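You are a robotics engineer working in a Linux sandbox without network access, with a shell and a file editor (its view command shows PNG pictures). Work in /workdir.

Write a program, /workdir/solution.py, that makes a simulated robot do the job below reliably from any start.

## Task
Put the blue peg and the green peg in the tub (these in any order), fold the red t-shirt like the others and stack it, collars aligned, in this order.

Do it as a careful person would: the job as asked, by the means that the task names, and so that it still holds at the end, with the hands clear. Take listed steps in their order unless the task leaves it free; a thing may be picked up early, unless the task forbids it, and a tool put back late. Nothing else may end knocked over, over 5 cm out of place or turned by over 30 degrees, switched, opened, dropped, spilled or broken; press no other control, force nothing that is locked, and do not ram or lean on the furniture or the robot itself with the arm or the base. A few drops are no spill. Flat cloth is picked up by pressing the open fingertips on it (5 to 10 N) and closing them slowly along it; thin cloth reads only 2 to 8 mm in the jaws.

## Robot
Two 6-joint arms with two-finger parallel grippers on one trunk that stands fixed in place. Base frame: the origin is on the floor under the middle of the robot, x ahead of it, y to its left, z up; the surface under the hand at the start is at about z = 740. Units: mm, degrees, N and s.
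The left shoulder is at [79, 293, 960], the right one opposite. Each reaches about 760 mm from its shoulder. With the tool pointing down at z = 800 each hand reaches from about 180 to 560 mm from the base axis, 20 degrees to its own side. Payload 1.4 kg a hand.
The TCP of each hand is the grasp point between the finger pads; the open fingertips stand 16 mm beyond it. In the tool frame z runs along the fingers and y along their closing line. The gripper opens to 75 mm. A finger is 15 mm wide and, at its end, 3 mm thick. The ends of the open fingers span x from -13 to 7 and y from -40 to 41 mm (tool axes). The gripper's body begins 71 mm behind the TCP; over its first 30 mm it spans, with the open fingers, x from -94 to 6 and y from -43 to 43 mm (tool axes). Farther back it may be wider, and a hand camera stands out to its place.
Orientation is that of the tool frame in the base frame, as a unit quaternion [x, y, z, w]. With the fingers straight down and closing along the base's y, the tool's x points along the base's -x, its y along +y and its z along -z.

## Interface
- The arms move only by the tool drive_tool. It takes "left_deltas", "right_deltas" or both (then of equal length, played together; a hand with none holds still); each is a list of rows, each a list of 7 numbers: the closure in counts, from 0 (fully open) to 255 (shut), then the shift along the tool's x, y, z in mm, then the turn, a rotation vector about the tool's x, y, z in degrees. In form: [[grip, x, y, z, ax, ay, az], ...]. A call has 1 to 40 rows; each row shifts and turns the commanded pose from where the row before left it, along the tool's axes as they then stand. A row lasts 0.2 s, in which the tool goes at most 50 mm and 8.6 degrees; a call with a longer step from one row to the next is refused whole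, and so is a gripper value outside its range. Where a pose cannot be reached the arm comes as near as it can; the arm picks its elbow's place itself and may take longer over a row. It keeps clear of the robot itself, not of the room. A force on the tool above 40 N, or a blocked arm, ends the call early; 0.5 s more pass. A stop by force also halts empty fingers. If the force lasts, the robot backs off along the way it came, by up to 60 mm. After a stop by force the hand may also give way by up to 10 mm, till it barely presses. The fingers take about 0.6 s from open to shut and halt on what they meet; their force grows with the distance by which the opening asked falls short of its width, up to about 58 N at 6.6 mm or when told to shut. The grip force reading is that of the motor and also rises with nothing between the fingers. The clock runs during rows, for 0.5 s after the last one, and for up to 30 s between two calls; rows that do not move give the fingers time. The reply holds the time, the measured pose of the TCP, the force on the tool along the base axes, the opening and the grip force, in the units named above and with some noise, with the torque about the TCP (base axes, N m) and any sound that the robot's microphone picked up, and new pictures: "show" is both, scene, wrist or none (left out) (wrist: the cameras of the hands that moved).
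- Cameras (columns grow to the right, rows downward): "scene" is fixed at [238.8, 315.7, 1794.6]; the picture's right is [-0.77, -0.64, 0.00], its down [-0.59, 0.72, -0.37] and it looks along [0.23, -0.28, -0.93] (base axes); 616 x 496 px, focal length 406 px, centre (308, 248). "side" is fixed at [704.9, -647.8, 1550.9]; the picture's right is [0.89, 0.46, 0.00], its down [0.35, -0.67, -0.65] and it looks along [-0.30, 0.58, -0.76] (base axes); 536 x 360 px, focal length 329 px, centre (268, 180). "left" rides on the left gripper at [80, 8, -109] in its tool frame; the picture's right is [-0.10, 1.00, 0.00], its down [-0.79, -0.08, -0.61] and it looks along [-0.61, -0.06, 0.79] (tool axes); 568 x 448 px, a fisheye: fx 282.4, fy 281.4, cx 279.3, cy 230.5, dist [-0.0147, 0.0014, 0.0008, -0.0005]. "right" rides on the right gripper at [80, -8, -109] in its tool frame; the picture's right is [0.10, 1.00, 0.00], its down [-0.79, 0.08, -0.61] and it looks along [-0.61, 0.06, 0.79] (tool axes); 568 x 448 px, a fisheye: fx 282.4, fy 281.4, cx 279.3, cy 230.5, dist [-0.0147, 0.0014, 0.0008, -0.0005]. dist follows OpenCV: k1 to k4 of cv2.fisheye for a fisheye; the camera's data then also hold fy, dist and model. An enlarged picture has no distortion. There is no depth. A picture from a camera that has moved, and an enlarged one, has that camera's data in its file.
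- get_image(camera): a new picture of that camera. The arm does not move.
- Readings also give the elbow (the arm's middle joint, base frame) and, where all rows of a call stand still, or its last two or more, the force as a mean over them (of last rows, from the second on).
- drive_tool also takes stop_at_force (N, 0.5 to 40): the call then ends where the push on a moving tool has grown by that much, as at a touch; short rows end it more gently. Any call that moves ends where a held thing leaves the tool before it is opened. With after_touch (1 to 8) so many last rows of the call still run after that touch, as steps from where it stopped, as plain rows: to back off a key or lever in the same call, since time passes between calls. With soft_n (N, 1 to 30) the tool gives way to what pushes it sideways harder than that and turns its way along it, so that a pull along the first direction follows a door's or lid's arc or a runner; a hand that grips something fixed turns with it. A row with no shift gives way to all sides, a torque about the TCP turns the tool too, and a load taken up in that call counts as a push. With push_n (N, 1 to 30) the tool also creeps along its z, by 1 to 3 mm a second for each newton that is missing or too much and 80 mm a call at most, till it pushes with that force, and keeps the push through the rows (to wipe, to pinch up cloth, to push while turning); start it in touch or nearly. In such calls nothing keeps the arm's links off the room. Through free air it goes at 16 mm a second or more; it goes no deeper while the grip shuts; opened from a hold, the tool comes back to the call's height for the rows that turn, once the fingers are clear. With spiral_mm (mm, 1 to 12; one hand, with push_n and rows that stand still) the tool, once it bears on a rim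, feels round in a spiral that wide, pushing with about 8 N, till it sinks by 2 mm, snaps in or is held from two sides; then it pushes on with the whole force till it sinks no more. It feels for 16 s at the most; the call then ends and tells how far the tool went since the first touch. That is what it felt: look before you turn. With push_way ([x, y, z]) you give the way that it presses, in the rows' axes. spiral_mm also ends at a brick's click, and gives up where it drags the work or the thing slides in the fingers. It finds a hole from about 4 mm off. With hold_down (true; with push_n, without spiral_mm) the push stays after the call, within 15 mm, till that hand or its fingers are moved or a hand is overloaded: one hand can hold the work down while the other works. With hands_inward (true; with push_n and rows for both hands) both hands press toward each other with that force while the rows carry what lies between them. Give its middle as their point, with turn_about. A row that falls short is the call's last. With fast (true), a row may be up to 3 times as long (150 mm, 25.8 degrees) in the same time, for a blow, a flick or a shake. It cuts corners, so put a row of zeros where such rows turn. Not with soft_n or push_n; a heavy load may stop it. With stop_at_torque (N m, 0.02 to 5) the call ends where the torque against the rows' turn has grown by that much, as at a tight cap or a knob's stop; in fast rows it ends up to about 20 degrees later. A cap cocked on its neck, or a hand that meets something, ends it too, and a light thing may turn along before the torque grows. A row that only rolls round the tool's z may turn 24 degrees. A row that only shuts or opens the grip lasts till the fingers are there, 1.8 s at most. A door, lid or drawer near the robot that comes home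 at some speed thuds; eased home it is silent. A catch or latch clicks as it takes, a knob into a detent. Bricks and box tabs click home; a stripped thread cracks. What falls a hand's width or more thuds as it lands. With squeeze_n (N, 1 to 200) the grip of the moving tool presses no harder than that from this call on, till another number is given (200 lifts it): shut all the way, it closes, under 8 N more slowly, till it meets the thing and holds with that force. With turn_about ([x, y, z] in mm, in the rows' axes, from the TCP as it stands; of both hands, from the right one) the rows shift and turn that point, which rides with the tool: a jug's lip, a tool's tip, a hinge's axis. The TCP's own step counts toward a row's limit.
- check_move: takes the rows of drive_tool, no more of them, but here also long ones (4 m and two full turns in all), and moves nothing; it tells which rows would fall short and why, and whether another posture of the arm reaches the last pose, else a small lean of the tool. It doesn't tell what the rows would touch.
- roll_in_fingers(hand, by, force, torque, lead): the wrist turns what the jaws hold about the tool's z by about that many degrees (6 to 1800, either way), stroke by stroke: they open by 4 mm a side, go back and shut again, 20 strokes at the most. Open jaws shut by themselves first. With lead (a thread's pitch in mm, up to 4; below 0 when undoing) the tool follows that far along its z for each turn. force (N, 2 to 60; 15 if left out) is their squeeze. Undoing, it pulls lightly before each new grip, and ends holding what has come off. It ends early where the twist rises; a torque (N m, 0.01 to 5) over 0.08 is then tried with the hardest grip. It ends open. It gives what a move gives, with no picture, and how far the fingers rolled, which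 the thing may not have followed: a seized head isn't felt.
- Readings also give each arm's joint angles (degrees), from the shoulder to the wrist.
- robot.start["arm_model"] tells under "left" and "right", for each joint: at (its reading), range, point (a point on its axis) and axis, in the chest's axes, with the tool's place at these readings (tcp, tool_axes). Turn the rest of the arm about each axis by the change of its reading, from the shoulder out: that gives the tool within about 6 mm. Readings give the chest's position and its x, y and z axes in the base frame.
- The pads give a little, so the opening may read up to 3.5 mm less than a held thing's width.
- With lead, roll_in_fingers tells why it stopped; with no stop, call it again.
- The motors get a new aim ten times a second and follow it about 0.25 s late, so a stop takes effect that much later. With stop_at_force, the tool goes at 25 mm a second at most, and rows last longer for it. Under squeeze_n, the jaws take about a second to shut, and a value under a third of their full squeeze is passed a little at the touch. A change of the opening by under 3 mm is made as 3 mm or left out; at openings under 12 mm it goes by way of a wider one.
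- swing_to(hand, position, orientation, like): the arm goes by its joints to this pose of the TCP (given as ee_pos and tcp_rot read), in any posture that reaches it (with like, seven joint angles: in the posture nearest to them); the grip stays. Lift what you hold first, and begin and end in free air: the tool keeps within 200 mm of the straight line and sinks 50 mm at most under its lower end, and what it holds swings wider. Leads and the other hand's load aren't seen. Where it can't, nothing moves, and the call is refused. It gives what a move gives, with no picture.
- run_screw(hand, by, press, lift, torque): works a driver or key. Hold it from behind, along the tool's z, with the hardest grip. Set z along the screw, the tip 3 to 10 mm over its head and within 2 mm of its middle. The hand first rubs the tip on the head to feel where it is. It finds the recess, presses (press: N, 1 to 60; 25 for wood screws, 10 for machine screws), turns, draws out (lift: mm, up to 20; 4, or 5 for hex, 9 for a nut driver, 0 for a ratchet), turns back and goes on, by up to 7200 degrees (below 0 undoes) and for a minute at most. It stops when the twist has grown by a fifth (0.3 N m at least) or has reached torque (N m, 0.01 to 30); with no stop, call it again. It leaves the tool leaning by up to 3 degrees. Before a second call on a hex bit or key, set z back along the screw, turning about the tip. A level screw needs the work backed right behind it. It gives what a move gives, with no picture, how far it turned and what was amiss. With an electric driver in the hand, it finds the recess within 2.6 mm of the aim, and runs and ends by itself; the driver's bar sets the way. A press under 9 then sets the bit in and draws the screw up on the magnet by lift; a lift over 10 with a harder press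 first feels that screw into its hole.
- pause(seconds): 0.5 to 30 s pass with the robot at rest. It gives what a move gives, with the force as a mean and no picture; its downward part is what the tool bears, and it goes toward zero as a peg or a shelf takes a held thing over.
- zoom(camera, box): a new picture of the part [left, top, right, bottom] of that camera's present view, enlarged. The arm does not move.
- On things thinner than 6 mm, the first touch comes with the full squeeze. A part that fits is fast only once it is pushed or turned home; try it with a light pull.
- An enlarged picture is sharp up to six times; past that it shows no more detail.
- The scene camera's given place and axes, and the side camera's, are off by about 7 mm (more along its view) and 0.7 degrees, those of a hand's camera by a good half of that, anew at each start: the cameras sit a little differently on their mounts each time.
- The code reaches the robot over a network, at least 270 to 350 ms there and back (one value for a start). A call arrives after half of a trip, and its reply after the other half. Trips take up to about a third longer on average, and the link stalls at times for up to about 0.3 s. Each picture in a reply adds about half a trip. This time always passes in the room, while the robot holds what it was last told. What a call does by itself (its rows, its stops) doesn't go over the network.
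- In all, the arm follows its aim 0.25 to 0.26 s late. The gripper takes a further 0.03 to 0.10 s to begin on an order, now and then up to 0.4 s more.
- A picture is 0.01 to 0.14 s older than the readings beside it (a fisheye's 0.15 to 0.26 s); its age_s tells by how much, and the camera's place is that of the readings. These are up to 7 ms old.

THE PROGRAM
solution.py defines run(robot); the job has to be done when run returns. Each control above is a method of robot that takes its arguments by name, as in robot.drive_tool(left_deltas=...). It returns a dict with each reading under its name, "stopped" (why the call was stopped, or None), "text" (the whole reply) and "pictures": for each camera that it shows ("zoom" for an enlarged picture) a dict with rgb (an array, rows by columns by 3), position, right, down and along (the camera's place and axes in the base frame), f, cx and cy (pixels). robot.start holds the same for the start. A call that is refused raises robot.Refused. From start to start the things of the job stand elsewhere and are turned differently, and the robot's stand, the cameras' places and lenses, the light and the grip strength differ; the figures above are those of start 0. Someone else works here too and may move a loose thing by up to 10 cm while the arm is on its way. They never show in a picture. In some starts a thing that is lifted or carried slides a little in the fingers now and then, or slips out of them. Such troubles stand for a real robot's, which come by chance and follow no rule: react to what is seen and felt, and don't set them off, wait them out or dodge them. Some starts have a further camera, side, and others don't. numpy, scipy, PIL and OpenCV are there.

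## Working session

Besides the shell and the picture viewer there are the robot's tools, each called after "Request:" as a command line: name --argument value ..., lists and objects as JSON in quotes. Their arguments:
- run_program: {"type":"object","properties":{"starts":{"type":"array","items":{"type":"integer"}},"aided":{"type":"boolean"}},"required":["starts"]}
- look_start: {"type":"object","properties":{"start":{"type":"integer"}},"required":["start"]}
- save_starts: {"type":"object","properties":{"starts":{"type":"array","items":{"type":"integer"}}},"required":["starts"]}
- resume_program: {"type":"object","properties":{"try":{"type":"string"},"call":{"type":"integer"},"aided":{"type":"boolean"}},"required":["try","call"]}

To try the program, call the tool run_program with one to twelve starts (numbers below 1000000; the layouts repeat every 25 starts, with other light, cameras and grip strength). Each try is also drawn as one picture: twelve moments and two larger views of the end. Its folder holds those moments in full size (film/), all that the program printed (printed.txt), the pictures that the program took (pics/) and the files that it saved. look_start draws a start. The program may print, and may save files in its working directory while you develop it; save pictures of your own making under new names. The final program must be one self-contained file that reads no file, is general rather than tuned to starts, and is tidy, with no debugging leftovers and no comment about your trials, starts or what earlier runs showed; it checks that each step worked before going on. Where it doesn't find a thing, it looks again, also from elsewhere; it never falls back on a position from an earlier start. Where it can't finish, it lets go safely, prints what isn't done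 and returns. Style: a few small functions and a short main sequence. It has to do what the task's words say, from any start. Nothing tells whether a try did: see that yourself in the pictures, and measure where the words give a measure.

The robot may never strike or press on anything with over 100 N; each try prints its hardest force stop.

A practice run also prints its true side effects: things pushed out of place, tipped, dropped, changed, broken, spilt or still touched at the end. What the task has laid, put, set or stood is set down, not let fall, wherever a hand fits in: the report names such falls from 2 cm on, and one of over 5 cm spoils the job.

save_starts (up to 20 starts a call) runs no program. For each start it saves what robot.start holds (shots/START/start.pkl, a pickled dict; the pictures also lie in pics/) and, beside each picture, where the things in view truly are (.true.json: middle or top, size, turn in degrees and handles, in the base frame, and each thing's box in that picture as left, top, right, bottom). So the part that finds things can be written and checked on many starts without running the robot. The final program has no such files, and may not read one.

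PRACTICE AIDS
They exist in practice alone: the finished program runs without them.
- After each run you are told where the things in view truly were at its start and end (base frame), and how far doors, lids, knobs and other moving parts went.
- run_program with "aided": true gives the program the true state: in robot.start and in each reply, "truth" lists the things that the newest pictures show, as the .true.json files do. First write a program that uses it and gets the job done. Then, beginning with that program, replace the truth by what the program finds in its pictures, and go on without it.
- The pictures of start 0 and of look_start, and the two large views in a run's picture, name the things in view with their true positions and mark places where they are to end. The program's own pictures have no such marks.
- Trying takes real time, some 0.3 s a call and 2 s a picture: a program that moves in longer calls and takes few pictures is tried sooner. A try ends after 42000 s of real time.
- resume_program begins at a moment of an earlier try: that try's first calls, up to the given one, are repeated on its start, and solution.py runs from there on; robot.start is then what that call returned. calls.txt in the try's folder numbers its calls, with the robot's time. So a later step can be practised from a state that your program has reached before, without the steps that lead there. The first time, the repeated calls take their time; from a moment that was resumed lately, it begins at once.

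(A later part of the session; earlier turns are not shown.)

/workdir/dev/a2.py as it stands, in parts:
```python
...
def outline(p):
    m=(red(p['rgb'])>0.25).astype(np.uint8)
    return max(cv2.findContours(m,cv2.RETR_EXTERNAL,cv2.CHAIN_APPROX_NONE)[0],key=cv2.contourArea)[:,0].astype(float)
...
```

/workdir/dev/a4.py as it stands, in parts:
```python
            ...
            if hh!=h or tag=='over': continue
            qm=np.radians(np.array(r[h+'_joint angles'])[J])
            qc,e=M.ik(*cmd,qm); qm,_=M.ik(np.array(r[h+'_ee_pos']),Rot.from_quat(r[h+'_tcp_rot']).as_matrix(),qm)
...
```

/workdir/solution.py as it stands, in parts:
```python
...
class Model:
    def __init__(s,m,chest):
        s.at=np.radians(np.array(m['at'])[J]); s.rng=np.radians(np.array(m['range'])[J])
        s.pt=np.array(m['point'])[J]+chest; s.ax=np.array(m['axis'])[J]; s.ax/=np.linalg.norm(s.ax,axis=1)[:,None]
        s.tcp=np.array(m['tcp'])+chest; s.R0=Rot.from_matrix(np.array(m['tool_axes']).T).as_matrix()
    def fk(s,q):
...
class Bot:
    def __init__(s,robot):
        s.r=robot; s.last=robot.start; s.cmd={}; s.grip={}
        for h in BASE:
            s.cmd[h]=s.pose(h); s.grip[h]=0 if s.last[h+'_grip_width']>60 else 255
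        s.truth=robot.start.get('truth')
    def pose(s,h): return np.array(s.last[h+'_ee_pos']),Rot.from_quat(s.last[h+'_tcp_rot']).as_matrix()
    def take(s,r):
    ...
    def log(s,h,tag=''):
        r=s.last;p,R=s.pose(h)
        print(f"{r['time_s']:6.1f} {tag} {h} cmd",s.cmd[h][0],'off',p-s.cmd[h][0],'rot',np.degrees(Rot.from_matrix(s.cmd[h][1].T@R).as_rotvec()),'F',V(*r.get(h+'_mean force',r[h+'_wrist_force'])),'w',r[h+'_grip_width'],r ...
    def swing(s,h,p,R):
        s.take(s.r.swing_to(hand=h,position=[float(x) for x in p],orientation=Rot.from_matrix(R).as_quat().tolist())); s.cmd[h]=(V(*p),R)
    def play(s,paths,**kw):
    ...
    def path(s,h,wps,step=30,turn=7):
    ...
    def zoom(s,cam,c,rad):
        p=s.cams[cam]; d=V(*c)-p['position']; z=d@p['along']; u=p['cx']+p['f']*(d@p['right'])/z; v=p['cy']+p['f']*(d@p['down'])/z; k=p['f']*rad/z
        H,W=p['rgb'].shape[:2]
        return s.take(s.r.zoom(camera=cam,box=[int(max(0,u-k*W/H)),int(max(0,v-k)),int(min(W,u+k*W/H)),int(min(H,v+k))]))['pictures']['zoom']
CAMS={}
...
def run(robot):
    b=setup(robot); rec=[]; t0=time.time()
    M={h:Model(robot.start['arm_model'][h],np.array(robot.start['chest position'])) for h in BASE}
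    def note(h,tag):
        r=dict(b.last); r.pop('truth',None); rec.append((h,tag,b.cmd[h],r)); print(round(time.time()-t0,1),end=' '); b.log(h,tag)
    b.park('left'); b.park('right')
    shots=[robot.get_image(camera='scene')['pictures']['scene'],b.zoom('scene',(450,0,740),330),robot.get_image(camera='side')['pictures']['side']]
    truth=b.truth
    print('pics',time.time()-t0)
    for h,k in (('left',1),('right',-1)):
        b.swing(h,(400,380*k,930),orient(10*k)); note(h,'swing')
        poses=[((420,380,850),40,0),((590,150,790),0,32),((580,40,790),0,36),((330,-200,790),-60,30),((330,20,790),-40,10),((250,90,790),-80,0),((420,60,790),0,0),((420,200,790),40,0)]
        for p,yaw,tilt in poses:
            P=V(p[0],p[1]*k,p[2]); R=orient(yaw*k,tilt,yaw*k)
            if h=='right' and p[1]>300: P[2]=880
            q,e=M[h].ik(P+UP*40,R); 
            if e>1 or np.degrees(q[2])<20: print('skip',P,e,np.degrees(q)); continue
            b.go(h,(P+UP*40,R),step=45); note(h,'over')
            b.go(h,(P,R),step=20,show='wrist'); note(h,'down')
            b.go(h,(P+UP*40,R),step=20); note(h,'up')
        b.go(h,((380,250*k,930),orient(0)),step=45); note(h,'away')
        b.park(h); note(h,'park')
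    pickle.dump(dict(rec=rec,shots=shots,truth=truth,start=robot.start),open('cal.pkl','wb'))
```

View /workdir/m0.png

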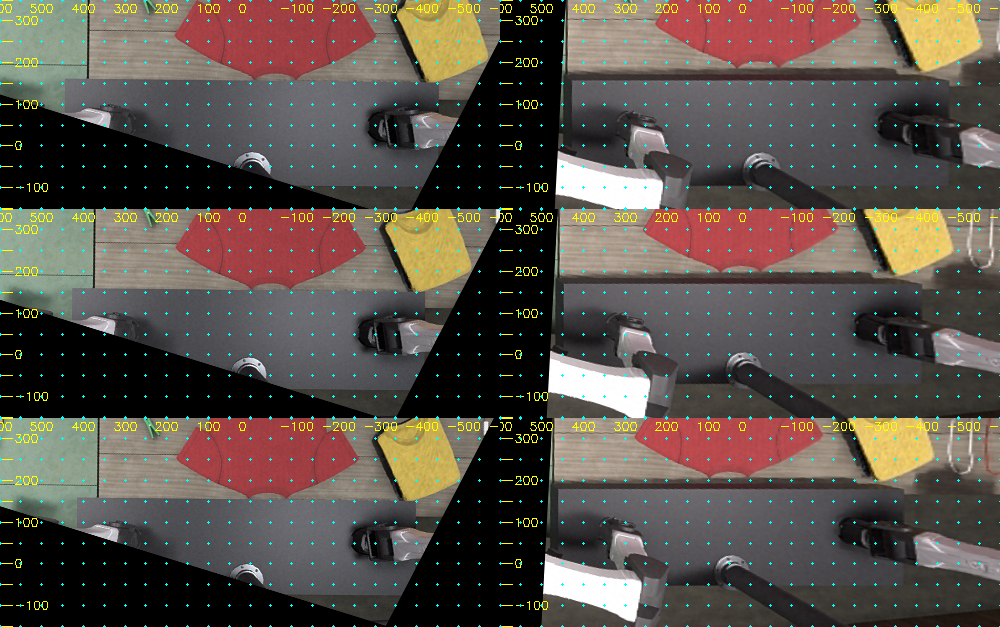

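```bash
cd /workdir/dev; cat > core.py <<'E'
import cv2
import numpy as np
from scipy.ndimage import map_coordinates
from scipy.optimize import least_squares
from scipy.spatial import cKDTree
from scipy.spatial.transform import Rotation

TABLE = 740.0
CLOTH = TABLE + 4.0
UP = np.array([0.0, 0.0, 1.0])
SIDE = {"left": 1, "right": -1}
JOINTS = [0, 1, 3, 4, 5, 6]
FRICTION_LAG = np.radians([0.1, 1.45, 1.0, 1.7, 1.0, 1.0])
STEADY_SAG = np.radians([0.0, 0.05, 0.3, 0.0, 0.0, 0.0])
STIFFNESS = np.array([50.0, 50.0, 50.0, 7.0, 7.0, 7.0]) * 1000  # N mm / rad
FINGERTIP = np.array([0.0, 0.0, 16.0])
OPEN, SHUT = 75.0, 0.0


class Trouble(Exception):
    """A step did not work."""


def spin(vector):
    return Rotation.from_rotvec(vector).as_matrix()


def turn_between(a, b):
    return Rotation.from_matrix(a.T @ b).as_rotvec()


def along(degrees):
    return np.array([np.cos(np.radians(degrees)), np.sin(np.radians(degrees))])


def bearing(vector):
    return np.degrees(np.arctan2(vector[1], vector[0]))


def wrap(degrees, period=360):
    return (degrees + period / 2) % period - period / 2


def at(xy, z):
    return np.array([xy[0], xy[1], z], float)


def attitude(yaw, pitch=0.0, roll=0.0):
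    """Fingers down, leaning by pitch towards yaw and by roll to the left of it."""
    lean = Rotation.from_euler("ZXY", [yaw, roll, -pitch], degrees=True)
    return lean.as_matrix() @ np.diag([-1.0, 1.0, -1.0])


class Arm:
    """Kinematics of one arm, with what is known of its errors and of its present command."""

    def __init__(self, name, start):
        model, chest = start["arm_model"][name], np.array(start["chest position"])
        self.name = name
        self.zero = np.radians(model["at"])[JOINTS]
        self.limits = np.radians(model["range"])[JOINTS]
        self.points = np.array(model["point"])[JOINTS] + chest
        axes = np.array(model["axis"])[JOINTS]
        self.axes = axes / np.linalg.norm(axes, axis=1, keepdims=True)
        self.tcp = np.array(model["tcp"]) + chest
        self.frame = Rotation.from_matrix(np.array(model["tool_axes"]).T).as_matrix()
        self.base = self.points[0, :2]
        self.joint_error, self.tool_error = np.zeros(6), np.zeros(3)
        self.read(start)
        self.restart(self.reading, OPEN)

    def read(self, reply):
        self.q = np.radians(reply[self.name + "_joint angles"])[JOINTS]
        self.width = reply[self.name + "_grip_width"]
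        self.reading = (np.array(reply[self.name + "_ee_pos"]),
                        Rotation.from_quat(reply[self.name + "_tcp_rot"]).as_matrix())

    def restart(self, command, gap):
        """Go on from where the arm stands, under the given commanded TCP pose."""
        self.command, self.lead = command, np.zeros(6)
        tip, frame = self.pose()
        self.goal = dict(tip=tip, frame=frame, gap=gap, press=0.0)

    def chain(self, q):
        turns = spin(self.axes * (q - self.zero)[:, None])
        frame, shift, points, axes = np.eye(3), np.zeros(3), [], []
        for point, axis, turn in zip(self.points, self.axes, turns):
            points.append(frame @ point + shift)
            axes.append(frame @ axis)
            shift = shift + frame @ (point - turn @ point)
            frame = frame @ turn
        return frame @ self.tcp + shift, frame @ self.frame, np.array(points), np.array(axes)

    def forward(self, q):
        """True fingertip place, tool axes and Jacobian at these joint readings."""
        tcp, frame, points, axes = self.chain(q + self.joint_error)
        tip = tcp + frame @ (FINGERTIP + self.tool_error)
        return tip, frame, np.vstack([np.cross(axes, tip - points).T, axes.T])

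    def pose(self):
        return self.forward(self.q)[:2]

    def inverse(self, tip, frame, q=None):
        """Joint readings that bring the fingertips nearest to the pose, and the miss in mm."""
        q = self.zero if q is None else q
        weight = np.array([1, 1, 1, 200, 200, 200])
        for _ in range(40):
            here, axes, jacobian = self.forward(q)
            miss = np.r_[tip - here, axes @ turn_between(axes, frame)] * weight
            if np.abs(miss).max() < 0.1:
                break
            jacobian = jacobian * weight[:, None]
            step = np.linalg.solve(jacobian.T @ jacobian + 100 * np.eye(6), jacobian.T @ miss)
            q = np.clip(q + step * min(1, 0.4 / np.abs(step).max()), *self.limits.T)
        return q, np.linalg.norm(miss)

    def reaches(self, tip, frame, elbow=32):
        q, miss = self.inverse(tip, frame)
        room = np.minimum(q - self.limits[:, 0], self.limits[:, 1] - q)
        return miss < 1 and q[2] > np.radians(elbow) and room.min() > np.radians(3)

    def least_pitch(self, tips, yaw, roll=0.0, least=0, most=48):
        """The smallest lean with which all these places are in easy reach, else None."""
        for pitch in range(least, most + 1, 2):
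            if all(self.reaches(tip, attitude(yaw, pitch, roll)) for tip in tips):
                return pitch
        return None

    def commands(self, goals):
        """TCP poses to command so that the soft, sticky joints follow these goals."""
        q, poses = self.q, []
        for goal in goals:
            target, miss = self.inverse(goal["tip"], goal["frame"], q)
            if miss > 12:
                raise Trouble(f"the {self.name} hand cannot reach {goal['tip'].round()}")
            travel = target - q
            share = np.minimum(1, (travel / np.radians(0.4)) ** 2)
            self.lead = self.lead + share * (FRICTION_LAG * np.sign(travel) - self.lead)
            q = target
            push = -goal["press"] * self.forward(q)[2][2] / STIFFNESS
            poses.append(self.chain(np.clip(q + self.lead - STEADY_SAG + push, *self.limits.T))[:2])
        return poses


def blend(a, b, share):
    goal = {key: a[key] + (b[key] - a[key]) * share for key in ("tip", "gap", "press")}
    return dict(goal, frame=a["frame"] @ spin(turn_between(a["frame"], b["frame"]) * share))


class Rig:
    """The robot, driven by fingertip goals in the calibrated frame."""

    def __init__(self, robot):
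        self.robot = robot
        self.arms = {name: Arm(name, robot.start) for name in SIDE}
        self.left, self.right = self.arms["left"], self.arms["right"]
        self.scene = robot.start["pictures"].get("scene") or robot.get_image(camera="scene")["pictures"]["scene"]
        self.scene_error = np.zeros(6)
        self.parked = set()

    def take(self, reply):
        for arm in self.arms.values():
            arm.read(reply)
        self.reply = reply
        return reply

    def move(self, routes, step=35.0, **options):
        """Lead each arm through its keys (changes of tip, frame, gap, press; rows), in step."""
        goals = {arm: [] for arm in routes}
        for keys in zip(*routes.values()):
            ends = {arm: {**arm.goal, "rows": 1, **key} for arm, key in zip(routes, keys)}
            count = max(max(end["rows"], np.linalg.norm(end["tip"] - arm.goal["tip"]) / end.get("step", step),
                            np.degrees(np.linalg.norm(turn_between(arm.goal["frame"], end["frame"]))) / 6.5)
                        for arm, end in ends.items())
            count = int(np.ceil(count))
            for arm, end in ends.items():
                goals[arm] += [blend(arm.goal, end, (i + 1) / count) for i in range(count)]
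                arm.goal = goals[arm][-1]
        return self.play({arm: arm.commands(goals[arm]) for arm in routes}, goals, options)

    def play(self, poses, goals, options):
        rows = {arm: [] for arm in poses}
        for i in range(len(next(iter(poses.values())))):
            parts = max(max(np.linalg.norm(poses[arm][i][0] - arm.command[0]) / 49,
                            np.degrees(np.linalg.norm(turn_between(arm.command[1], poses[arm][i][1]))) / 8.5, 1)
                        for arm in poses)
            parts = int(np.ceil(parts))
            for arm in poses:
                (place, frame), (end, end_frame) = arm.command, poses[arm][i]
                turn = turn_between(frame, end_frame) / parts
                grip = int(round(255 * (1 - goals[arm][i]["gap"] / OPEN)))
                for k in range(parts):
                    shift = (frame @ spin(turn * k)).T @ (end - place) / parts
                    rows[arm].append([grip, *shift.tolist(), *np.degrees(turn).tolist()])
                arm.command = poses[arm][i]
                self.parked.discard(arm)
        total = len(next(iter(rows.values())))
        for first in range(0, total, 40):
            deltas = {arm.name + "_deltas": rows[arm][first:first + 40] for arm in rows}
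            reply = self.take(self.robot.drive_tool(**deltas, **(options if first + 40 >= total else {})))
            if reply["stopped"]:
                for arm in rows:
                    arm.restart(arm.reading, arm.goal["gap"])
                raise Trouble(reply["stopped"])
        return reply

    def swing(self, arm, tip, frame):
        tcp, axes = arm.chain(arm.inverse(tip, frame)[0])[:2]
        self.take(self.robot.swing_to(hand=arm.name, position=tcp.tolist(),
                                      orientation=Rotation.from_matrix(axes).as_quat().tolist()))
        arm.restart((tcp, axes), arm.goal["gap"])
        self.parked.discard(arm)

    def park(self, *arms):
        """Swing the arms out to the sides, clear of the scene camera's view of the table."""
        for arm in arms or self.arms.values():
            if arm not in self.parked:
                side = SIDE[arm.name]
                self.swing(arm, at(arm.base + 300 * along(80 * side), 960), attitude(80 * side))
                self.parked.add(arm)

    def look(self, centre, radius):
        """An enlarged scene picture of the table round this place."""
        corners = [at(centre + radius * along(a), TABLE) for a in range(0, 360, 30)]
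        pixels = project(self.scene, np.array(corners))
        size = np.array(self.scene["rgb"].shape[1::-1])
        box = np.r_[np.clip(pixels.min(0), 0, size - 20), np.clip(pixels.max(0), 20, size)]
        picture = self.robot.zoom(camera="scene", box=[int(b) for b in box])["pictures"]["zoom"]
        return shifted(picture, self.scene_error[:3], spin(self.scene_error[3:]))

    def hand_view(self, arm):
        """The newest picture of a hand camera, with the camera's calibrated place."""
        picture = self.reply["pictures"][arm.name]
        return mounted(picture, arm, arm.reading, arm.q)


# ---------------------------------------------------------------- cameras

def shifted(picture, shift, turn):
    axes = {key: turn @ np.array(picture[key]) for key in ("right", "down", "along")}
    return {**picture, **axes, "position": picture["position"] + shift}


def mounted(picture, arm, reading, q):
    tip, frame, _ = arm.forward(q)
    turn = frame @ reading[1].T
    place = tip - frame @ FINGERTIP + turn @ (picture["position"] - reading[0])
    return shifted(picture, place - picture["position"], turn)


def project(picture, points):
    offset = points - picture["position"]
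    x, y, z = (offset @ picture[key] for key in ("right", "down", "along"))
    if picture.get("model") == "fisheye":
        radius = np.hypot(x, y) + 1e-9
        angle = np.arctan2(radius, z)
        z = radius / (angle * np.polyval([*picture["dist"][::-1], 1], angle ** 2))
    return np.stack([picture["cx"] + picture["f"] * x / z,
                     picture["cy"] + picture.get("fy", picture["f"]) * y / z], -1)


def rays(picture, pixels):
    x = (pixels[:, 0] - picture["cx"]) / picture["f"]
    y = (pixels[:, 1] - picture["cy"]) / picture.get("fy", picture["f"])
    z = np.ones_like(x)
    if picture.get("model") == "fisheye":
        angle = radius = np.hypot(x, y) + 1e-9
        for _ in range(4):
            angle = radius / np.polyval([*picture["dist"][::-1], 1], angle ** 2)
        z = radius / np.tan(angle)
    directions = np.c_[x, y, z] @ np.array([picture["right"], picture["down"], picture["along"]])
    return directions / np.linalg.norm(directions, axis=1, keepdims=True)


def on_plane(picture, pixels, height):
    directions = rays(picture, pixels)
    drop = np.minimum(directions[:, 2:], -1e-3)
    return (picture["position"] + directions * (height - picture["position"][2]) / drop)[:, :2]


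def redness(picture):
    r, g, b = cv2.split(cv2.GaussianBlur(picture["rgb"].astype(np.float32), (0, 0), 0.8) + 4)
    return (r - np.maximum(g, 0.8 * b)) / (r + g) - np.maximum(0, (g - b) / (r + g))


def contours(mask):
    found = cv2.findContours(mask.astype(np.uint8), cv2.RETR_EXTERNAL, cv2.CHAIN_APPROX_NONE)[0]
    return [c[:, 0].astype(float) for c in sorted(found, key=cv2.contourArea, reverse=True)]


def red_contour(picture):
    found = contours(redness(picture) > 0.24)
    if not found:
        raise Trouble("the red t-shirt is not in view")
    return found[0]


def area(outline):
    return cv2.contourArea(outline.astype(np.float32))


def centroid(outline):
    m = cv2.moments(outline.astype(np.float32))
    return np.array([m["m10"], m["m01"]]) / m["m00"]


class Frame:
    """Plane coordinates: u along the heading, v to the left of it."""

    def __init__(self, origin, yaw):
        self.origin, self.yaw = np.array(origin, float), yaw
        self.axes = np.array([along(yaw), along(yaw + 90)])

    def local(self, points):
        return (points - self.origin) @ self.axes.T

    def world(self, u, v):
        return self.origin + np.array([u, v]) @ self.axes


def mirror_axis(outline):
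    """Frame at the centroid of an outline, along its best axis of symmetry."""
    centre, tree = centroid(outline), cKDTree(outline)

    def misfit(yaw):
        frame = Frame(centre, yaw)
        return tree.query(centre + frame.local(outline[::4]) * [1, -1] @ frame.axes)[0].mean()

    rough = min(range(-90, 90, 3), key=misfit)
    return Frame(centre, min(np.arange(rough - 3, rough + 3, 0.2), key=misfit))


def flat_shirt(outline):
    """Frame of a flat shirt (origin at the collar, u to the hem), with its outline in it."""
    frame = mirror_axis(outline)
    u, v = frame.local(outline).T
    if u[np.abs(v).argmax()] > 0:
        frame, u = Frame(frame.origin, wrap(frame.yaw + 180)), -u
    frame = Frame(frame.world(u.min(), 0), frame.yaw)
    return frame, frame.local(outline)


# ---------------------------------------------------------------- calibration

def edge_pixels(picture):
    """Points of the shirt's outline where it borders on bare table."""
    pixels = red_contour(picture)
    cols, rows = pixels.astype(int).T
    down, right = np.gradient(cv2.GaussianBlur(redness(picture), (0, 0), 1.5))
    outward = -np.c_[right[rows, cols], down[rows, cols]]
    outward /= np.linalg.norm(outward, axis=1, keepdims=True) + 1e-9
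    size = np.array(picture["rgb"].shape[1::-1])
    beyond = np.clip(pixels + 5 * outward, 0, size - 1).astype(int)
    r, g, b = cv2.GaussianBlur(picture["rgb"], (0, 0), 1)[beyond[:, 1], beyond[:, 0]].astype(float).T
    clear = (r > 55) & (r > 1.03 * b) & (r < 1.5 * g) & (pixels.min(1) > 5) & ((size - pixels).min(1) > 6)
    return (pixels + 0.5 * outward)[clear]


def fit_errors(rig, overview, views):
    """Fit camera and joint errors so that all pictures agree on the shirt's outline."""
    margin = 150
    mask = np.zeros(np.add(overview["rgb"].shape[:2], 2 * margin), np.uint8)
    cv2.fillPoly(mask, [red_contour(overview).astype(np.int32) + margin], 1)
    distance = cv2.distanceTransform(1 - mask, cv2.DIST_L2, 5) - cv2.distanceTransform(mask, cv2.DIST_L2, 5)
    distance = cv2.GaussianBlur(distance - 0.5 * np.sign(distance), (0, 0), 1)
    distance *= (overview["position"][2] - TABLE) / overview["f"]
    spread = np.r_[5, 5, 8, np.radians([0.5] * 3), np.tile(np.r_[np.radians([0.5, 1, 1, 2, 2, 2]), 6, 6, 6], 2)]

    def residuals(x, scale):
        errors = x * spread
        rig.scene_error = errors[:6]
        for arm, own in zip(rig.arms.values(), errors[6:].reshape(2, 9)):
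            arm.joint_error, arm.tool_error = own[:6], own[6:]
        scene, misses = shifted(overview, errors[:3], spin(errors[3:6])), []
        for arm, reading, q, picture, pixels, weights in views:
            points = on_plane(mounted(picture, arm, reading, q), pixels, CLOTH)
            seen = project(scene, np.c_[points, np.full(len(points), CLOTH)]) + margin
            misses.append(weights * map_coordinates(distance, seen.T[::-1], order=1, mode="nearest"))
        misses = np.concatenate(misses)
        return np.r_[np.sign(misses) * scale * np.sqrt(np.log1p((misses / scale) ** 2)) / 3, x]

    x = np.zeros(len(spread))
    for scale in (6.0, 1.5):
        x = least_squares(residuals, x, args=(scale,), max_nfev=12).x
    return 3 * np.median(np.abs(residuals(x, 1e3)[:-len(x)]))


def calibrate(rig):
    rig.park()
    overview = rig.look(np.array([440.0, 0.0]), 400)
    shirt, _ = flat_shirt(on_plane(overview, red_contour(overview), CLOTH))
    views = []
    for arm in rig.arms.values():
        side = SIDE[arm.name]
        rig.swing(arm, at(arm.base + [320, 0], 920), attitude(0))
        for u, v, z, yaw in ((200, 230, 850, 0), (350, 130, 810, 0), (230, 30, 810, -20),
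                             (130, -140, 810, -55), (70, 70, 830, -80), (120, 170, 880, -40)):
            tip = at(shirt.world(u, v * side), z)
            pitch = arm.least_pitch([tip], yaw * side, least=6)
            if pitch is None:
                continue
            rig.move({arm: [dict(tip=tip, frame=attitude(yaw * side, pitch)), dict(rows=2)]}, show="wrist")
            picture = rig.reply["pictures"][arm.name]
            pixels = edge_pixels(picture)[::5]
            steepness = -rays(picture, pixels)[:, 2]
            pixels, steepness = pixels[steepness > 0.2], steepness[steepness > 0.2]
            blur = (picture["position"][2] - TABLE) / steepness ** 2 / picture["f"]
            views.append((arm, arm.reading, arm.q, picture, pixels, 1 / (1 + blur)))
        rig.park(arm)
    return fit_errors(rig, overview, views)
E
cat > dbg.py <<'E'

# ---- development helpers
import os,time,pickle
np.set_printoptions(precision=1,suppress=True,linewidth=200)
T0=time.time()
def say(*a):
    with open('log.txt','a') as f: print(f'[{time.time()-T0:5.0f}]',*a,file=f)
_move=Rig.move
def _logged(self,routes,step=35.0,tag='',**o):
    try: return _move(self,routes,step,**o)
    finally:
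        r=self.reply
        for arm in routes:
            tip,fr=arm.pose()
            say(f"{r['time_s']:6.1f}",tag,arm.name[0],'goal',arm.goal['tip'],'off',tip-arm.goal['tip'],'rot',np.degrees(turn_between(arm.goal['frame'],fr)),'F',np.array(r[arm.name+'_wrist_force']),'w',arm.width,r['stopped'] or '')
Rig.move=_logged
SIDECAM={}
def side_view(rig,c,rad,name=None):
    if 'p' not in SIDECAM:
        try: SIDECAM['p']=rig.robot.start['pictures'].get('side') or rig.robot.get_image(camera='side')['pictures']['side']
        except Exception: SIDECAM['p']=rig.scene
    p=SIDECAM['p'];px=project(p,np.array([at(np.array(c[:2])+rad*along(a),z) for a in range(0,360,30) for z in (740,740+rad/2)]))
    size=np.array(p['rgb'].shape[1::-1]);box=np.r_[np.clip(px.min(0),0,size-20),np.clip(px.max(0),20,size)]
    return rig.robot.zoom(camera='scene' if p is rig.scene else 'side',box=[int(b) for b in box])['pictures']['zoom']
def ortho(p,z,c,rad,name,s=1.0):
    xs=np.arange(c[0]+rad,c[0]-rad,-s);ys=np.arange(c[1]+rad,c[1]-rad,-s)
    X=np.stack([*np.meshgrid(xs,ys,indexing='ij'),np.full((len(xs),len(ys)),z)],-1);uv=project(p,X).astype(np.float32)
    im=cv2.remap(np.ascontiguousarray(p['rgb'][:,:,::-1]),uv[...,0],uv[...,1],cv2.INTER_LINEAR)
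    for x in range(0,1000,50):
        for y in range(-1000,1000,50): cv2.circle(im,(int((ys[0]-y)/s),int((xs[0]-x)/s)),1,(255,255,0) if x%100 or y%100 else (0,255,255),-1)
    cv2.imwrite(name+'.png',im)
def dump(rig,name,**extra):
    st=dict(scene_error=rig.scene_error.tolist(),arms={n:(a.joint_error.tolist(),a.tool_error.tolist(),a.command[0].tolist(),a.command[1].tolist(),float(a.goal['gap'])) for n,a in rig.arms.items()},parked=[a.name for a in rig.parked],t=rig.reply['time_s'],**extra)
    with open('state_'+name+'.txt','w') as f: f.write(repr(st))
def restore(rig,st):
    rig.scene_error=np.array(st['scene_error'])
    for n,a in rig.arms.items():
        j,t,p,R,g=st['arms'][n];a.joint_error=np.array(j);a.tool_error=np.array(t);a.restart((np.array(p),np.array(R)),g)
    rig.parked={rig.arms[n] for n in st['parked']};rig.reply=rig.robot.start
E
cat > mk.sh <<'E'
#!/bin/bash
cd /workdir/dev; cat core.py "$@" > ../solution.py; python3 -m py_compile ../solution.py; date
E
cat > e4.py <<'E'
def run(robot):
    rig=Rig(robot); say(os.getcwd(),os.path.exists('/workdir/dev'))
    t=time.time(); say('fit',calibrate(rig)); say(rig.scene_error[:3],np.degrees(rig.scene_error[3:]))
    for a in rig.arms.values(): say(np.degrees(a.joint_error),a.tool_error)
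    p=rig.look(np.array([440.,0]),400); sh,loc=flat_shirt(on_plane(p,red_contour(p),CLOTH)); say(sh.origin,sh.yaw,loc.min(0),loc.max(0))
    for arm,spots in ((rig.left,[(220,420,0),(520,430,0)]),(rig.right,[(200,260,0)])):
        rig.swing(arm, at(arm.base + [320, 0], 920), attitude(0))
        for u,v,_ in spots:
            if arm is rig.left: xy=np.array([u+100,v+100.])
            else: xy=sh.world(300,-215)
            yaw=bearing(xy-arm.base); pitch=arm.least_pitch([at(xy,740)],yaw)
            say('pitch',pitch); fr=attitude(yaw,pitch)
            rig.move({arm:[dict(tip=at(xy,850),frame=fr,gap=20),dict(tip=at(xy,770))]},tag='hover')
            rig.move({arm:[dict(tip=at(xy,755))]},step=8,tag='low')
            rig.move({arm:[dict(tip=at(xy,759))]},step=8,tag='up4')
            rig.move({arm:[dict(tip=at(xy,748))]},step=8,tag='low')
            rig.move({arm:[dict(tip=at(xy,740))]},step=8,tag='touch')
            for f in (2,4,8): rig.move({arm:[dict(press=f),dict(rows=2)]},tag=f'press{f}')
            rig.move({arm:[dict(press=0,tip=at(xy,760))]},step=8,tag='lift')
            rig.move({arm:[dict(tip=at(xy,880))]},tag='lift')
        rig.park(arm)
E
./mk.sh dbg.py e4.py
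```

```text
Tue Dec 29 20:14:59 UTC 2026
```

Request:
run_program --starts '[0,2]'

```text
start 0: the program crashed; ended at 76 s after 40 calls; force stops 0; side effects: none; picture: runs/005_start0/film.png
truly, at the start (base frame, mm): blue peg middle [430.0, 394.0, 747.0], turned -41.0 degrees; peg tub top [601.0, -387.0, 744.0], turned -83.0 degrees; green peg middle [560.0, 404.0, 747.0], turned -52.0 degrees; red t-shirt middle [444.0, 15.0, 742.0], its own corners (two of the hem, then the upper outer ends) [[677.0, 179.0, 742.0], [674.0, -154.0, 742.0], [326.0, -236.0, 743.0], [332.0, 269.0, 743.0]], the middle of its top edge [241.0, 17.0, 742.0], 100% lying open; folded yellow t-shirt middle [339.0, -402.0, 771.0], turned -86.0 degrees; folded blue t-shirt middle [352.0, -407.0, 750.0], turned -89.0 degrees; tub middle [601.0, -387.0, 765.0], turned -83.0 degrees
truly, at the end (base frame, mm): blue peg middle [430.0, 394.0, 747.0], turned -41.0 degrees; peg tub top [601.0, -387.0, 744.0], turned -83.0 degrees; green peg middle [560.0, 404.0, 747.0], turned -52.0 degrees; red t-shirt middle [444.0, 15.0, 742.0], its own corners (two of the hem, then the upper outer ends) [[677.0, 179.0, 742.0], [674.0, -154.0, 742.0], [326.0, -236.0, 743.0], [332.0, 269.0, 743.0]], the middle of its top edge [241.0, 17.0, 742.0], 100% lying open; white test lead middle [312.0, -664.0, 743.0]; folded yellow t-shirt middle [339.0, -402.0, 771.0], turned -86.0 degrees; red test lead middle [312.0, -766.0, 743.0]; folded blue t-shirt middle [352.0, -407.0, 750.0], turned -89.0 degrees; white test plug middle [430.0, -640.0, 746.0], turned -90.0 degrees; white test plug middle [430.0, -688.0, 746.0], turned -90.0 degrees; red test plug middle [430.0, -742.0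, 746.0], turned -90.0 degrees; red test plug middle [430.0, -790.0, 746.0], turned -90.0 degrees
Traceback (most recent call last):
  File "solution.py", line 469, in run
    rig.move({arm:[dict(tip=at(xy,880))]},tag='lift')
    ~~~~~~~~^^^^^^^^^^^^^^^^^^^^^^^^^^^^^^^^^^^^^^^^^
  File "solution.py", line 420, in _logged
    try: return _move(self,routes,step,**o)
                ~~~~~^^^^^^^^^^^^^^^^^^^^^^
  File "solution.py", line 179, in move
    return self.play({arm: arm.commands(goals[arm]) for arm in routes}, goals, options)
                           ~~~~~~~~~~~~^^^^^^^^^^^^
  File "solution.py", line 135, in commands
    raise Trouble(f"the {self.name} hand cannot reach {goal['tip'].round()}")
<run_path>.Trouble: the left hand cannot reach [620. 530. 880.]

start 2: the program crashed; ended at 79 s after 40 calls; force stops 0; side effects: none; picture: runs/005_start2/film.png
truly, at the start (base frame, mm): blue peg middle [598.0, 302.0, 747.0], turned 85.0 degrees; peg tub top [533.0, -441.0, 744.0], turned -75.0 degrees; green peg middle [237.0, 354.0, 747.0], turned -130.0 degrees; red t-shirt middle [393.0, -10.0, 742.0], its own corners (two of the hem, then the upper outer ends) [[602.0, 184.0, 742.0], [643.0, -146.0, 742.0], [310.0, -274.0, 743.0], [248.0, 226.0, 743.0]], the middle of its top edge [192.0, -35.0, 742.0], 100% lying open; folded yellow t-shirt middle [298.0, -392.0, 771.0], turned -87.0 degrees; folded blue t-shirt middle [310.0, -398.0, 750.0], turned -89.0 degrees; black key stem middle [320.0, 795.0, 764.0], turned -90.0 degrees; brass contact rail middle [385.0, 777.0, 755.0], turned -90.0 degrees; black key stem middle [320.0, 830.0, 764.0], turned -90.0 degrees; black key stem middle [320.0, 865.0, 764.0], turned -90.0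 degrees; tub middle [533.0, -441.0, 765.0], turned -75.0 degrees
truly, at the end (base frame, mm): blue peg middle [598.0, 302.0, 747.0], turned 85.0 degrees; peg tub top [533.0, -441.0, 744.0], turned -75.0 degrees; green peg middle [237.0, 354.0, 747.0], turned -130.0 degrees; red t-shirt middle [393.0, -10.0, 742.0], its own corners (two of the hem, then the upper outer ends) [[602.0, 184.0, 742.0], [643.0, -146.0, 742.0], [310.0, -274.0, 743.0], [248.0, 226.0, 743.0]], the middle of its top edge [192.0, -35.0, 742.0], 100% lying open; white test lead middle [262.0, -664.0, 743.0]; red test lead middle [262.0, -766.0, 743.0]; brass contact rail middle [385.0, 777.0, 755.0], turned -90.0 degrees; folded yellow t-shirt middle [298.0, -392.0, 771.0], turned -87.0 degrees; white test plug middle [380.0, -640.0, 746.0], turned -90.0 degrees; folded blue t-shirt middle [310.0, -398.0, 750.0], turned -89.0 degrees; white test plug middle [380.0, -688.0, 746.0], turned -90.0 degrees; red test plug middle [380.0, -742.0, 746.0], turned -90.0 degrees; black key stem middle [320.0, 795.0, 764.0], turned -90.0 degrees; red test plug middle [380.0, -790.0, 746.0], turned -90.0 degrees; black key stem middle [320.0, 830.0, 764.0], turned -90.0 degrees; brown test plug middle [381.0, -844.0, 746.0], turned -90.0 degrees
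Traceback (most recent call last):
  File "solution.py", line 469, in run
    rig.move({arm:[dict(tip=at(xy,880))]},tag='lift')
    ~~~~~~~~^^^^^^^^^^^^^^^^^^^^^^^^^^^^^^^^^^^^^^^^^
  File "solution.py", line 420, in _logged
    try: return _move(self,routes,step,**o)
                ~~~~~^^^^^^^^^^^^^^^^^^^^^^
  File "solution.py", line 179, in move
    return self.play({arm: arm.commands(goals[arm]) for arm in routes}, goals, options)
                           ~~~~~~~~~~~~^^^^^^^^^^^^
  File "solution.py", line 135, in commands
    raise Trouble(f"the {self.name} hand cannot reach {goal['tip'].round()}")
<run_path>.Trouble: the left hand cannot reach [620. 530. 880.]
```

```bash
cd /workdir; for d in $(ls -d runs/* | tail -2); do cut -c1-150 $d/log.txt; cat $d/printed.txt; done
```

```text
[    0] /workdir/runs/005_start0 True
[   20]    8.5  l goal [418.8 261.6 850. ] off [ 1.9 -0.8 -1.3] rot [ 0.2 -0.1 -0.1] F [-0.4  0.5  0.9] w 75.0 
[   26]   11.1  l goal [567.3 159.5 810. ] off [-3.  -0.4  1.3] rot [ 0.2 -0.1 -0. ] F [-10.9   3.6   0. ] w 75.0 
[   32]   13.5  l goal [446.   61.2 810. ] off [ 0.6 -4.  -4. ] rot [ 0.1 -0.   0.1] F [ 7.6 -5.7 -1.5] w 75.0 
[   37]   16.1  l goal [ 343.6 -107.4  810. ] off [-2.  -3.2 -0.1] rot [0.4 0.3 0.3] F [-4.8  7.7  0. ] w 75.0 
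[   43]   18.9  l goal [286.5 103.4 830. ] off [ 2.7 -4.6 -0.6] rot [-0.2 -0.4  0.4] F [ 3.3 -3.   0.2] w 75.0 
[   49]   21.9  l goal [337.9 202.7 880. ] off [-1.   0.5  0.6] rot [0.2 0.2 0.2] F [ 1.8 -0.4 -3. ] w 75.0 
[   62]   28.1  r goal [ 412.3 -198.4  850. ] off [ 1.2  1.9 -3.6] rot [-0.1  0.1  0.3] F [-1.5 -1.2  0.7] w 75.0 
[   68]   30.7  r goal [ 563.7 -100.5  810. ] off [-4.6 -2.7  1.1] rot [0.3 0.7 0.5] F [-8.7 -5.3 -0.1] w 75.0 
[   73]   33.1  r goal [445.1   1.2 810. ] off [-0.  -3.7 -4.5] rot [ 0.2  0.4 -0.4] F [-1.2 -0.9  0.8] w 75.0 
[   79]   35.9  r goal [347.5 172.6 810. ] off [-3.2 -1.6 -0.3] rot [-0.4  0.6 -0.5] F [-4.9 -8.2 -1. ] w 75.0 
[   86]   38.7  r goal [284.6 -36.6 830. ] off [ 1.7  2.6 -2.8] rot [ 0.3 -0.4 -0.3] F [3.1 4.3 0. ] w 75.0 
[   93]   41.5  r goal [ 333.2 -137.3  880. ] off [-4.2  0.6  1.8] rot [-0.1  0.6 -0.1] F [ 0.2  0.2 -2.6] w 75.0 
[   99] fit 0.818272941320632
[   99] [-0.2 -0.7  3.6] [-0.7  0.   0. ]
[   99] [-0.3  0.6  0.1  3.4 -1.  -1.8] [0.  0.5 0.8]
[   99] [ 0.2  0.1 -0.   2.8  1.3 -1.2] [ 3.5  2.1 -0.6]
[  103] [215.   16.9] -0.5999999999999979 [   0.  -258.8] [448.1 258.7]
[  106] pitch 0
[  111]   50.6 hover l goal [320. 520. 770.] off [-2.8 -2.6 -1.5] rot [-0.2  0.9 -0.3] F [-1.4  0.4  1.6] w 20.2 
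[  113]   51.8 low l goal [320. 520. 755.] off [ 1.3  0.7 -1.1] rot [-0.1 -0.  -0.1] F [ 0.3 -0.1  3.2] w 20.2 
[  115]   52.9 up4 l goal [320. 520. 759.] off [-3.4 -3.3 -4.9] rot [-0.1  0.9 -0.1] F [ 2.6  3.  -3. ] w 20.2 
[  117]   54.1 low l goal [320. 520. 748.] off [-0.7  1.  -0.1] rot [-0.1 -0.1  0.2] F [-1.4 -2.8  2.2] w 20.2 
[  119]   55.1 touch l goal [320. 520. 740.] off [ 1.5  2.5 -0. ] rot [ 0.  -0.5  0.2] F [-0.5 -0.7  2.4] w 20.2 
[  122]   56.5 press2 l goal [320. 520. 740.] off [-0.8  2.2 -2.2] rot [-0.2 -0.   0.1] F [-1.4 -1.1  4.3] w 20.2 
[  125]   57.9 press4 l goal [320. 520. 740.] off [ 0.5  1.2 -1.6] rot [-0.1 -0.1  0.2] F [1.6 1.4 1.2] w 20.2 
[  128]   59.4 press8 l goal [320. 520. 740.] off [ 1.3  1.9 -2.2] rot [-0.1 -0.4  0.2] F [3.5 3.2 7.7] w 20.2 
[  131]   60.8 lift l goal [320. 520. 760.] off [-0.3 -0.5 -2.2] rot [-0.1  0.4  0. ] F [-0.2  0.4 -4.2] w 20.2 
[  134]   62.5 lift l goal [320. 520. 880.] off [ 4.7  4.2 -0.6] rot [-0.1 -0.9 -0.3] F [ 1.   0.1 -2.5] w 20.2 
[  134] pitch 28
[  139]   65.3 hover l goal [620. 530. 770.] off [-1.6  1.8 87.8] rot [ 0.4 -1.7 -0.4] F [-3.8 -1.9 -0.3] w 20.2 
[  142]   66.9 low l goal [620. 530. 755.] off [-27.4  -6.5  47.1] rot [-0.2  5.7 -0.3] F [ 2.2  0.3 -1.2] w 20.2 
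[  144]   67.9 up4 l goal [620. 530. 759.] off [-26.1  -5.6  45.3] rot [-0.3  5.3 -0.3] F [-1.4  0.6 -1.9] w 20.2 
[  146]   69.1 low l goal [620. 530. 748.] off [-26.6  -6.1  44.9] rot [-0.2  5.7 -0.3] F [10.2  4.8 -1. ] w 20.2 
[  148]   70.3 touch l goal [620. 530. 740.] off [-25.6  -5.7  47.8] rot [-0.2  5.1 -0.3] F [10.5  5.7  0.3] w 20.2 
[  150]   71.7 press2 l goal [620. 530. 740.] off [-39.8 -11.3  29.2] rot [-0.3  8.  -0.3] F [10.3  4.9 -0.9] w 20.2 
[  153]   73.1 press4 l goal [620. 530. 740.] off [-49.6 -15.7  19.5] rot [-0.2  9.9 -0.3] F [ 4.5  2.3 -1.5] w 20.2 
[  156]   74.5 press8 l goal [620. 530. 740.] off [-67.8 -23.    0.7] rot [-0.3 13.7 -0.3] F [7.9 4.2 0.8] w 20.0 
[  159]   76.1 lift l goal [620. 530. 760.] off [-10.5   0.3 101. ] rot [-0.2  0.1 -0.3] F [-3.7 -1.3  0.1] w 20.2 
[  159]   76.1 lift l goal [620. 530. 880.] off [-10.5   0.3 -19. ] rot [-0.2  0.1 -0.3] F [-3.7 -1.3  0.1] w 20.2 
Traceback (most recent call last):
  File "solution.py", line 469, in run
    rig.move({arm:[dict(tip=at(xy,880))]},tag='lift')
    ~~~~~~~~^^^^^^^^^^^^^^^^^^^^^^^^^^^^^^^^^^^^^^^^^
  File "solution.py", line 420, in _logged
    try: return _move(self,routes,step,**o)
                ~~~~~^^^^^^^^^^^^^^^^^^^^^^
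  File "solution.py", line 179, in move
    return self.play({arm: arm.commands(goals[arm]) for arm in routes}, goals, options)
                           ~~~~~~~~~~~~^^^^^^^^^^^^
  File "solution.py", line 135, in commands
    raise Trouble(f"the {self.name} hand cannot reach {goal['tip'].round()}")
<run_path>.Trouble: the left hand cannot reach [620. 530. 880.]
[    0] /workdir/runs/005_start2 True
[   20]    8.3  l goal [341.9 208.7 850. ] off [ 3.  -1.2  1.4] rot [ 0.2 -0.6 -0.3] F [ 4.2 -1.2 -0.6] w 75.0 
[   26]   10.9  l goal [502.4 126.6 810. ] off [0.3 1.8 2.8] rot [ 0.   0.2 -0.5] F [-9.3  3.7  0.2] w 75.0 
[   31]   13.5  l goal [394.7  13.5 810. ] off [ 1.4 -1.3 -3.9] rot [ 0.1 -0.   0.3] F [ 6.4 -4.8 -0.6] w 75.0 
[   38]   16.2  l goal [ 314.9 -166.9  810. ] off [-0.1  0.7  2. ] rot [-0.3 -0.   0.2] F [-4.3  8.9 -0.8] w 75.0 
[   45]   19.1  l goal [231.1  34.9 830. ] off [-0.7 -3.6  0.1] rot [-0.2 -0.3  0.3] F [ 1.5 -5.  -0.4] w 75.0 
[   52]   22.1  l goal [269.3 139.9 880. ] off [-1.5 -0.4  2.2] rot [ 0.2 -0.   0.2] F [ 2.7 -3.2  0.5] w 75.0 
[   65]   28.5  r goal [ 394.7 -248.2  850. ] off [ 3.  -1.1 -2.2] rot [ 0.2 -0.3  0.8] F [ 1.5 -0.7  1.9] w 75.0 
[   71]   31.1  r goal [ 532.2 -131.6  810. ] off [-1.7 -1.9  3.7] rot [0.3 0.2 0.5] F [-9.1 -4.3 -0.6] w 75.0 
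[   77]   33.6  r goal [401.5 -46.1 810. ] off [ 1.2  1.8 -5.1] rot [-0.2 -0.1 -0.4] F [ 5.5  3.6 -1.6] w 75.0 
[   83]   36.2  r goal [282.7 111.3 810. ] off [-1.2 -1.4  2.6] rot [-0.   0.4 -0.5] F [-4.9 -7.1  0. ] w 75.0 
[   89]   39.1  r goal [ 247.2 -104.2  830. ] off [ 1.   3.6 -0.9] rot [ 0.1 -0.7 -0.5] F [ 2.   3.7 -1.3] w 75.0 
[   97]   42.1  r goal [ 308.4 -197.8  880. ] off [-3.  -0.4  2. ] rot [0.2 0.4 0.1] F [-1.3  0.6 -2.2] w 75.0 
[  103] fit 0.7022681176889637
[  103] [ 1.2 -0.1 -0.1] [ 0.1 -0.4 -0.1]
[  103] [ 0.5 -0.1 -0.5 -1.5 -0.5 -2.6] [ 0.9  0.3 -4.5]
[  103] [-0.4 -0.5  0.1  0.4  0.3 -1.1] [-0.2  0.6 -7.1]
[  106] [179.3 -39.2] 6.400000000000003 [  -0.  -259.4] [450.5 259. ]
[  110] pitch 0
[  116]   51.4 hover l goal [320. 520. 770.] off [-3.3 -2.4 -0.9] rot [ 0.1  1.  -0.5] F [0.5 0.4 1.4] w 20.2 
[  118]   52.6 low l goal [320. 520. 755.] off [-0.6  0.1  0.1] rot [ 0.1  0.1 -0.3] F [-0.3 -0.2  2.4] w 20.2 
[  120]   53.7 up4 l goal [320. 520. 759.] off [-1.7 -0.8 -2.2] rot [ 0.1  0.3 -0.3] F [ 3.8  2.4 -2.3] w 20.2 
[  123]   55.0 low l goal [320. 520. 748.] off [ 0.6  0.3 -1. ] rot [ 0.1  0.  -0.2] F [-0.3  1.2  2.1] w 20.2 
[  125]   56.1 touch l goal [320. 520. 740.] off [2.  2.5 4.9] rot [ 0.1 -0.6 -0.2] F [1.  0.3 6.8] w 20.2 
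[  128]   57.6 press2 l goal [320. 520. 740.] off [2.4 2.  4.9] rot [ 0.1 -0.6 -0.1] F [ 0.8  0.7 11.6] w 20.2 
[  132]   59.1 press4 l goal [320. 520. 740.] off [2.1 1.8 4.4] rot [ 0.1 -0.5 -0.1] F [ 0.4 -0.4 14.2] w 20.2 
[  135]   60.5 press8 l goal [320. 520. 740.] off [1.5 2.  4. ] rot [ 0.1 -0.5 -0.2] F [ 1.   0.5 20.9] w 20.0 
[  138]   62.0 lift l goal [320. 520. 760.] off [-3.2 -2.8 -3.1] rot [ 0.1  0.8 -0.1] F [-0.2 -1.3 -1.4] w 20.2 
[  141]   63.9 lift l goal [320. 520. 880.] off [3.5 3.  0.2] rot [ 0.1 -1.2 -0. ] F [ 0.1 -0.4 -2.2] w 20.2 
[  141] pitch 28
[  149]   67.4 hover l goal [620. 530. 770.] off [ 2.5  2.5 16.9] rot [ 0.1 -1.1 -0. ] F [4.2 2.3 0.8] w 20.2 
[  151]   68.7 low l goal [620. 530. 755.] off [-1.9  0.7 -1.5] rot [ 0.1  0.4 -0. ] F [-0.2  0.7  1.4] w 20.2 
[  154]   70.0 up4 l goal [620. 530. 759.] off [-1.   1.  -5.8] rot [ 0.1  0.  -0. ] F [ 6.3  2.6 -1. ] w 20.2 
[  156]   71.2 low l goal [620. 530. 748.] off [2.3 2.4 5.6] rot [ 0.1 -0.9 -0. ] F [0.5 1.5 1.6] w 20.2 
[  158]   72.3 touch l goal [620. 530. 740.] off [4.1 3.1 7.8] rot [ 0.1 -1.4 -0. ] F [0.7 0.1 2.5] w 20.2 
[  161]   73.9 press2 l goal [620. 530. 740.] off [3.3 2.8 5.1] rot [ 0.1 -1.1 -0. ] F [-4.8 -0.9  4. ] w 20.2 
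[  164]   75.4 press4 l goal [620. 530. 740.] off [3.5 2.8 4.9] rot [ 0.1 -1.  -0.1] F [-8.4 -2.7  8.2] w 20.0 
[  167]   77.0 press8 l goal [620. 530. 740.] off [-0.5  1.2  3. ] rot [ 0.1 -0.2 -0.1] F [-6.5 -2.2 16.3] w 20.0 
[  170]   78.7 lift l goal [620. 530. 760.] off [-0.4  1.6 -6.3] rot [-0.   0.2 -0. ] F [ 4.1  2.  -3.1] w 20.2 
[  170]   78.7 lift l goal [620. 530. 880.] off [  -0.4    1.6 -126.3] rot [-0.   0.2 -0. ] F [ 4.1  2.  -3.1] w 20.2 
Traceback (most recent call last):
  File "solution.py", line 469, in run
    rig.move({arm:[dict(tip=at(xy,880))]},tag='lift')
    ~~~~~~~~^^^^^^^^^^^^^^^^^^^^^^^^^^^^^^^^^^^^^^^^^
  File "solution.py", line 420, in _logged
    try: return _move(self,routes,step,**o)
                ~~~~~^^^^^^^^^^^^^^^^^^^^^^
  File "solution.py", line 179, in move
    return self.play({arm: arm.commands(goals[arm]) for arm in routes}, goals, options)
                           ~~~~~~~~~~~~^^^^^^^^^^^^
  File "solution.py", line 135, in commands
    raise Trouble(f"the {self.name} hand cannot reach {goal['tip'].round()}")
<run_path>.Trouble: the left hand cannot reach [620. 530. 880.]
```

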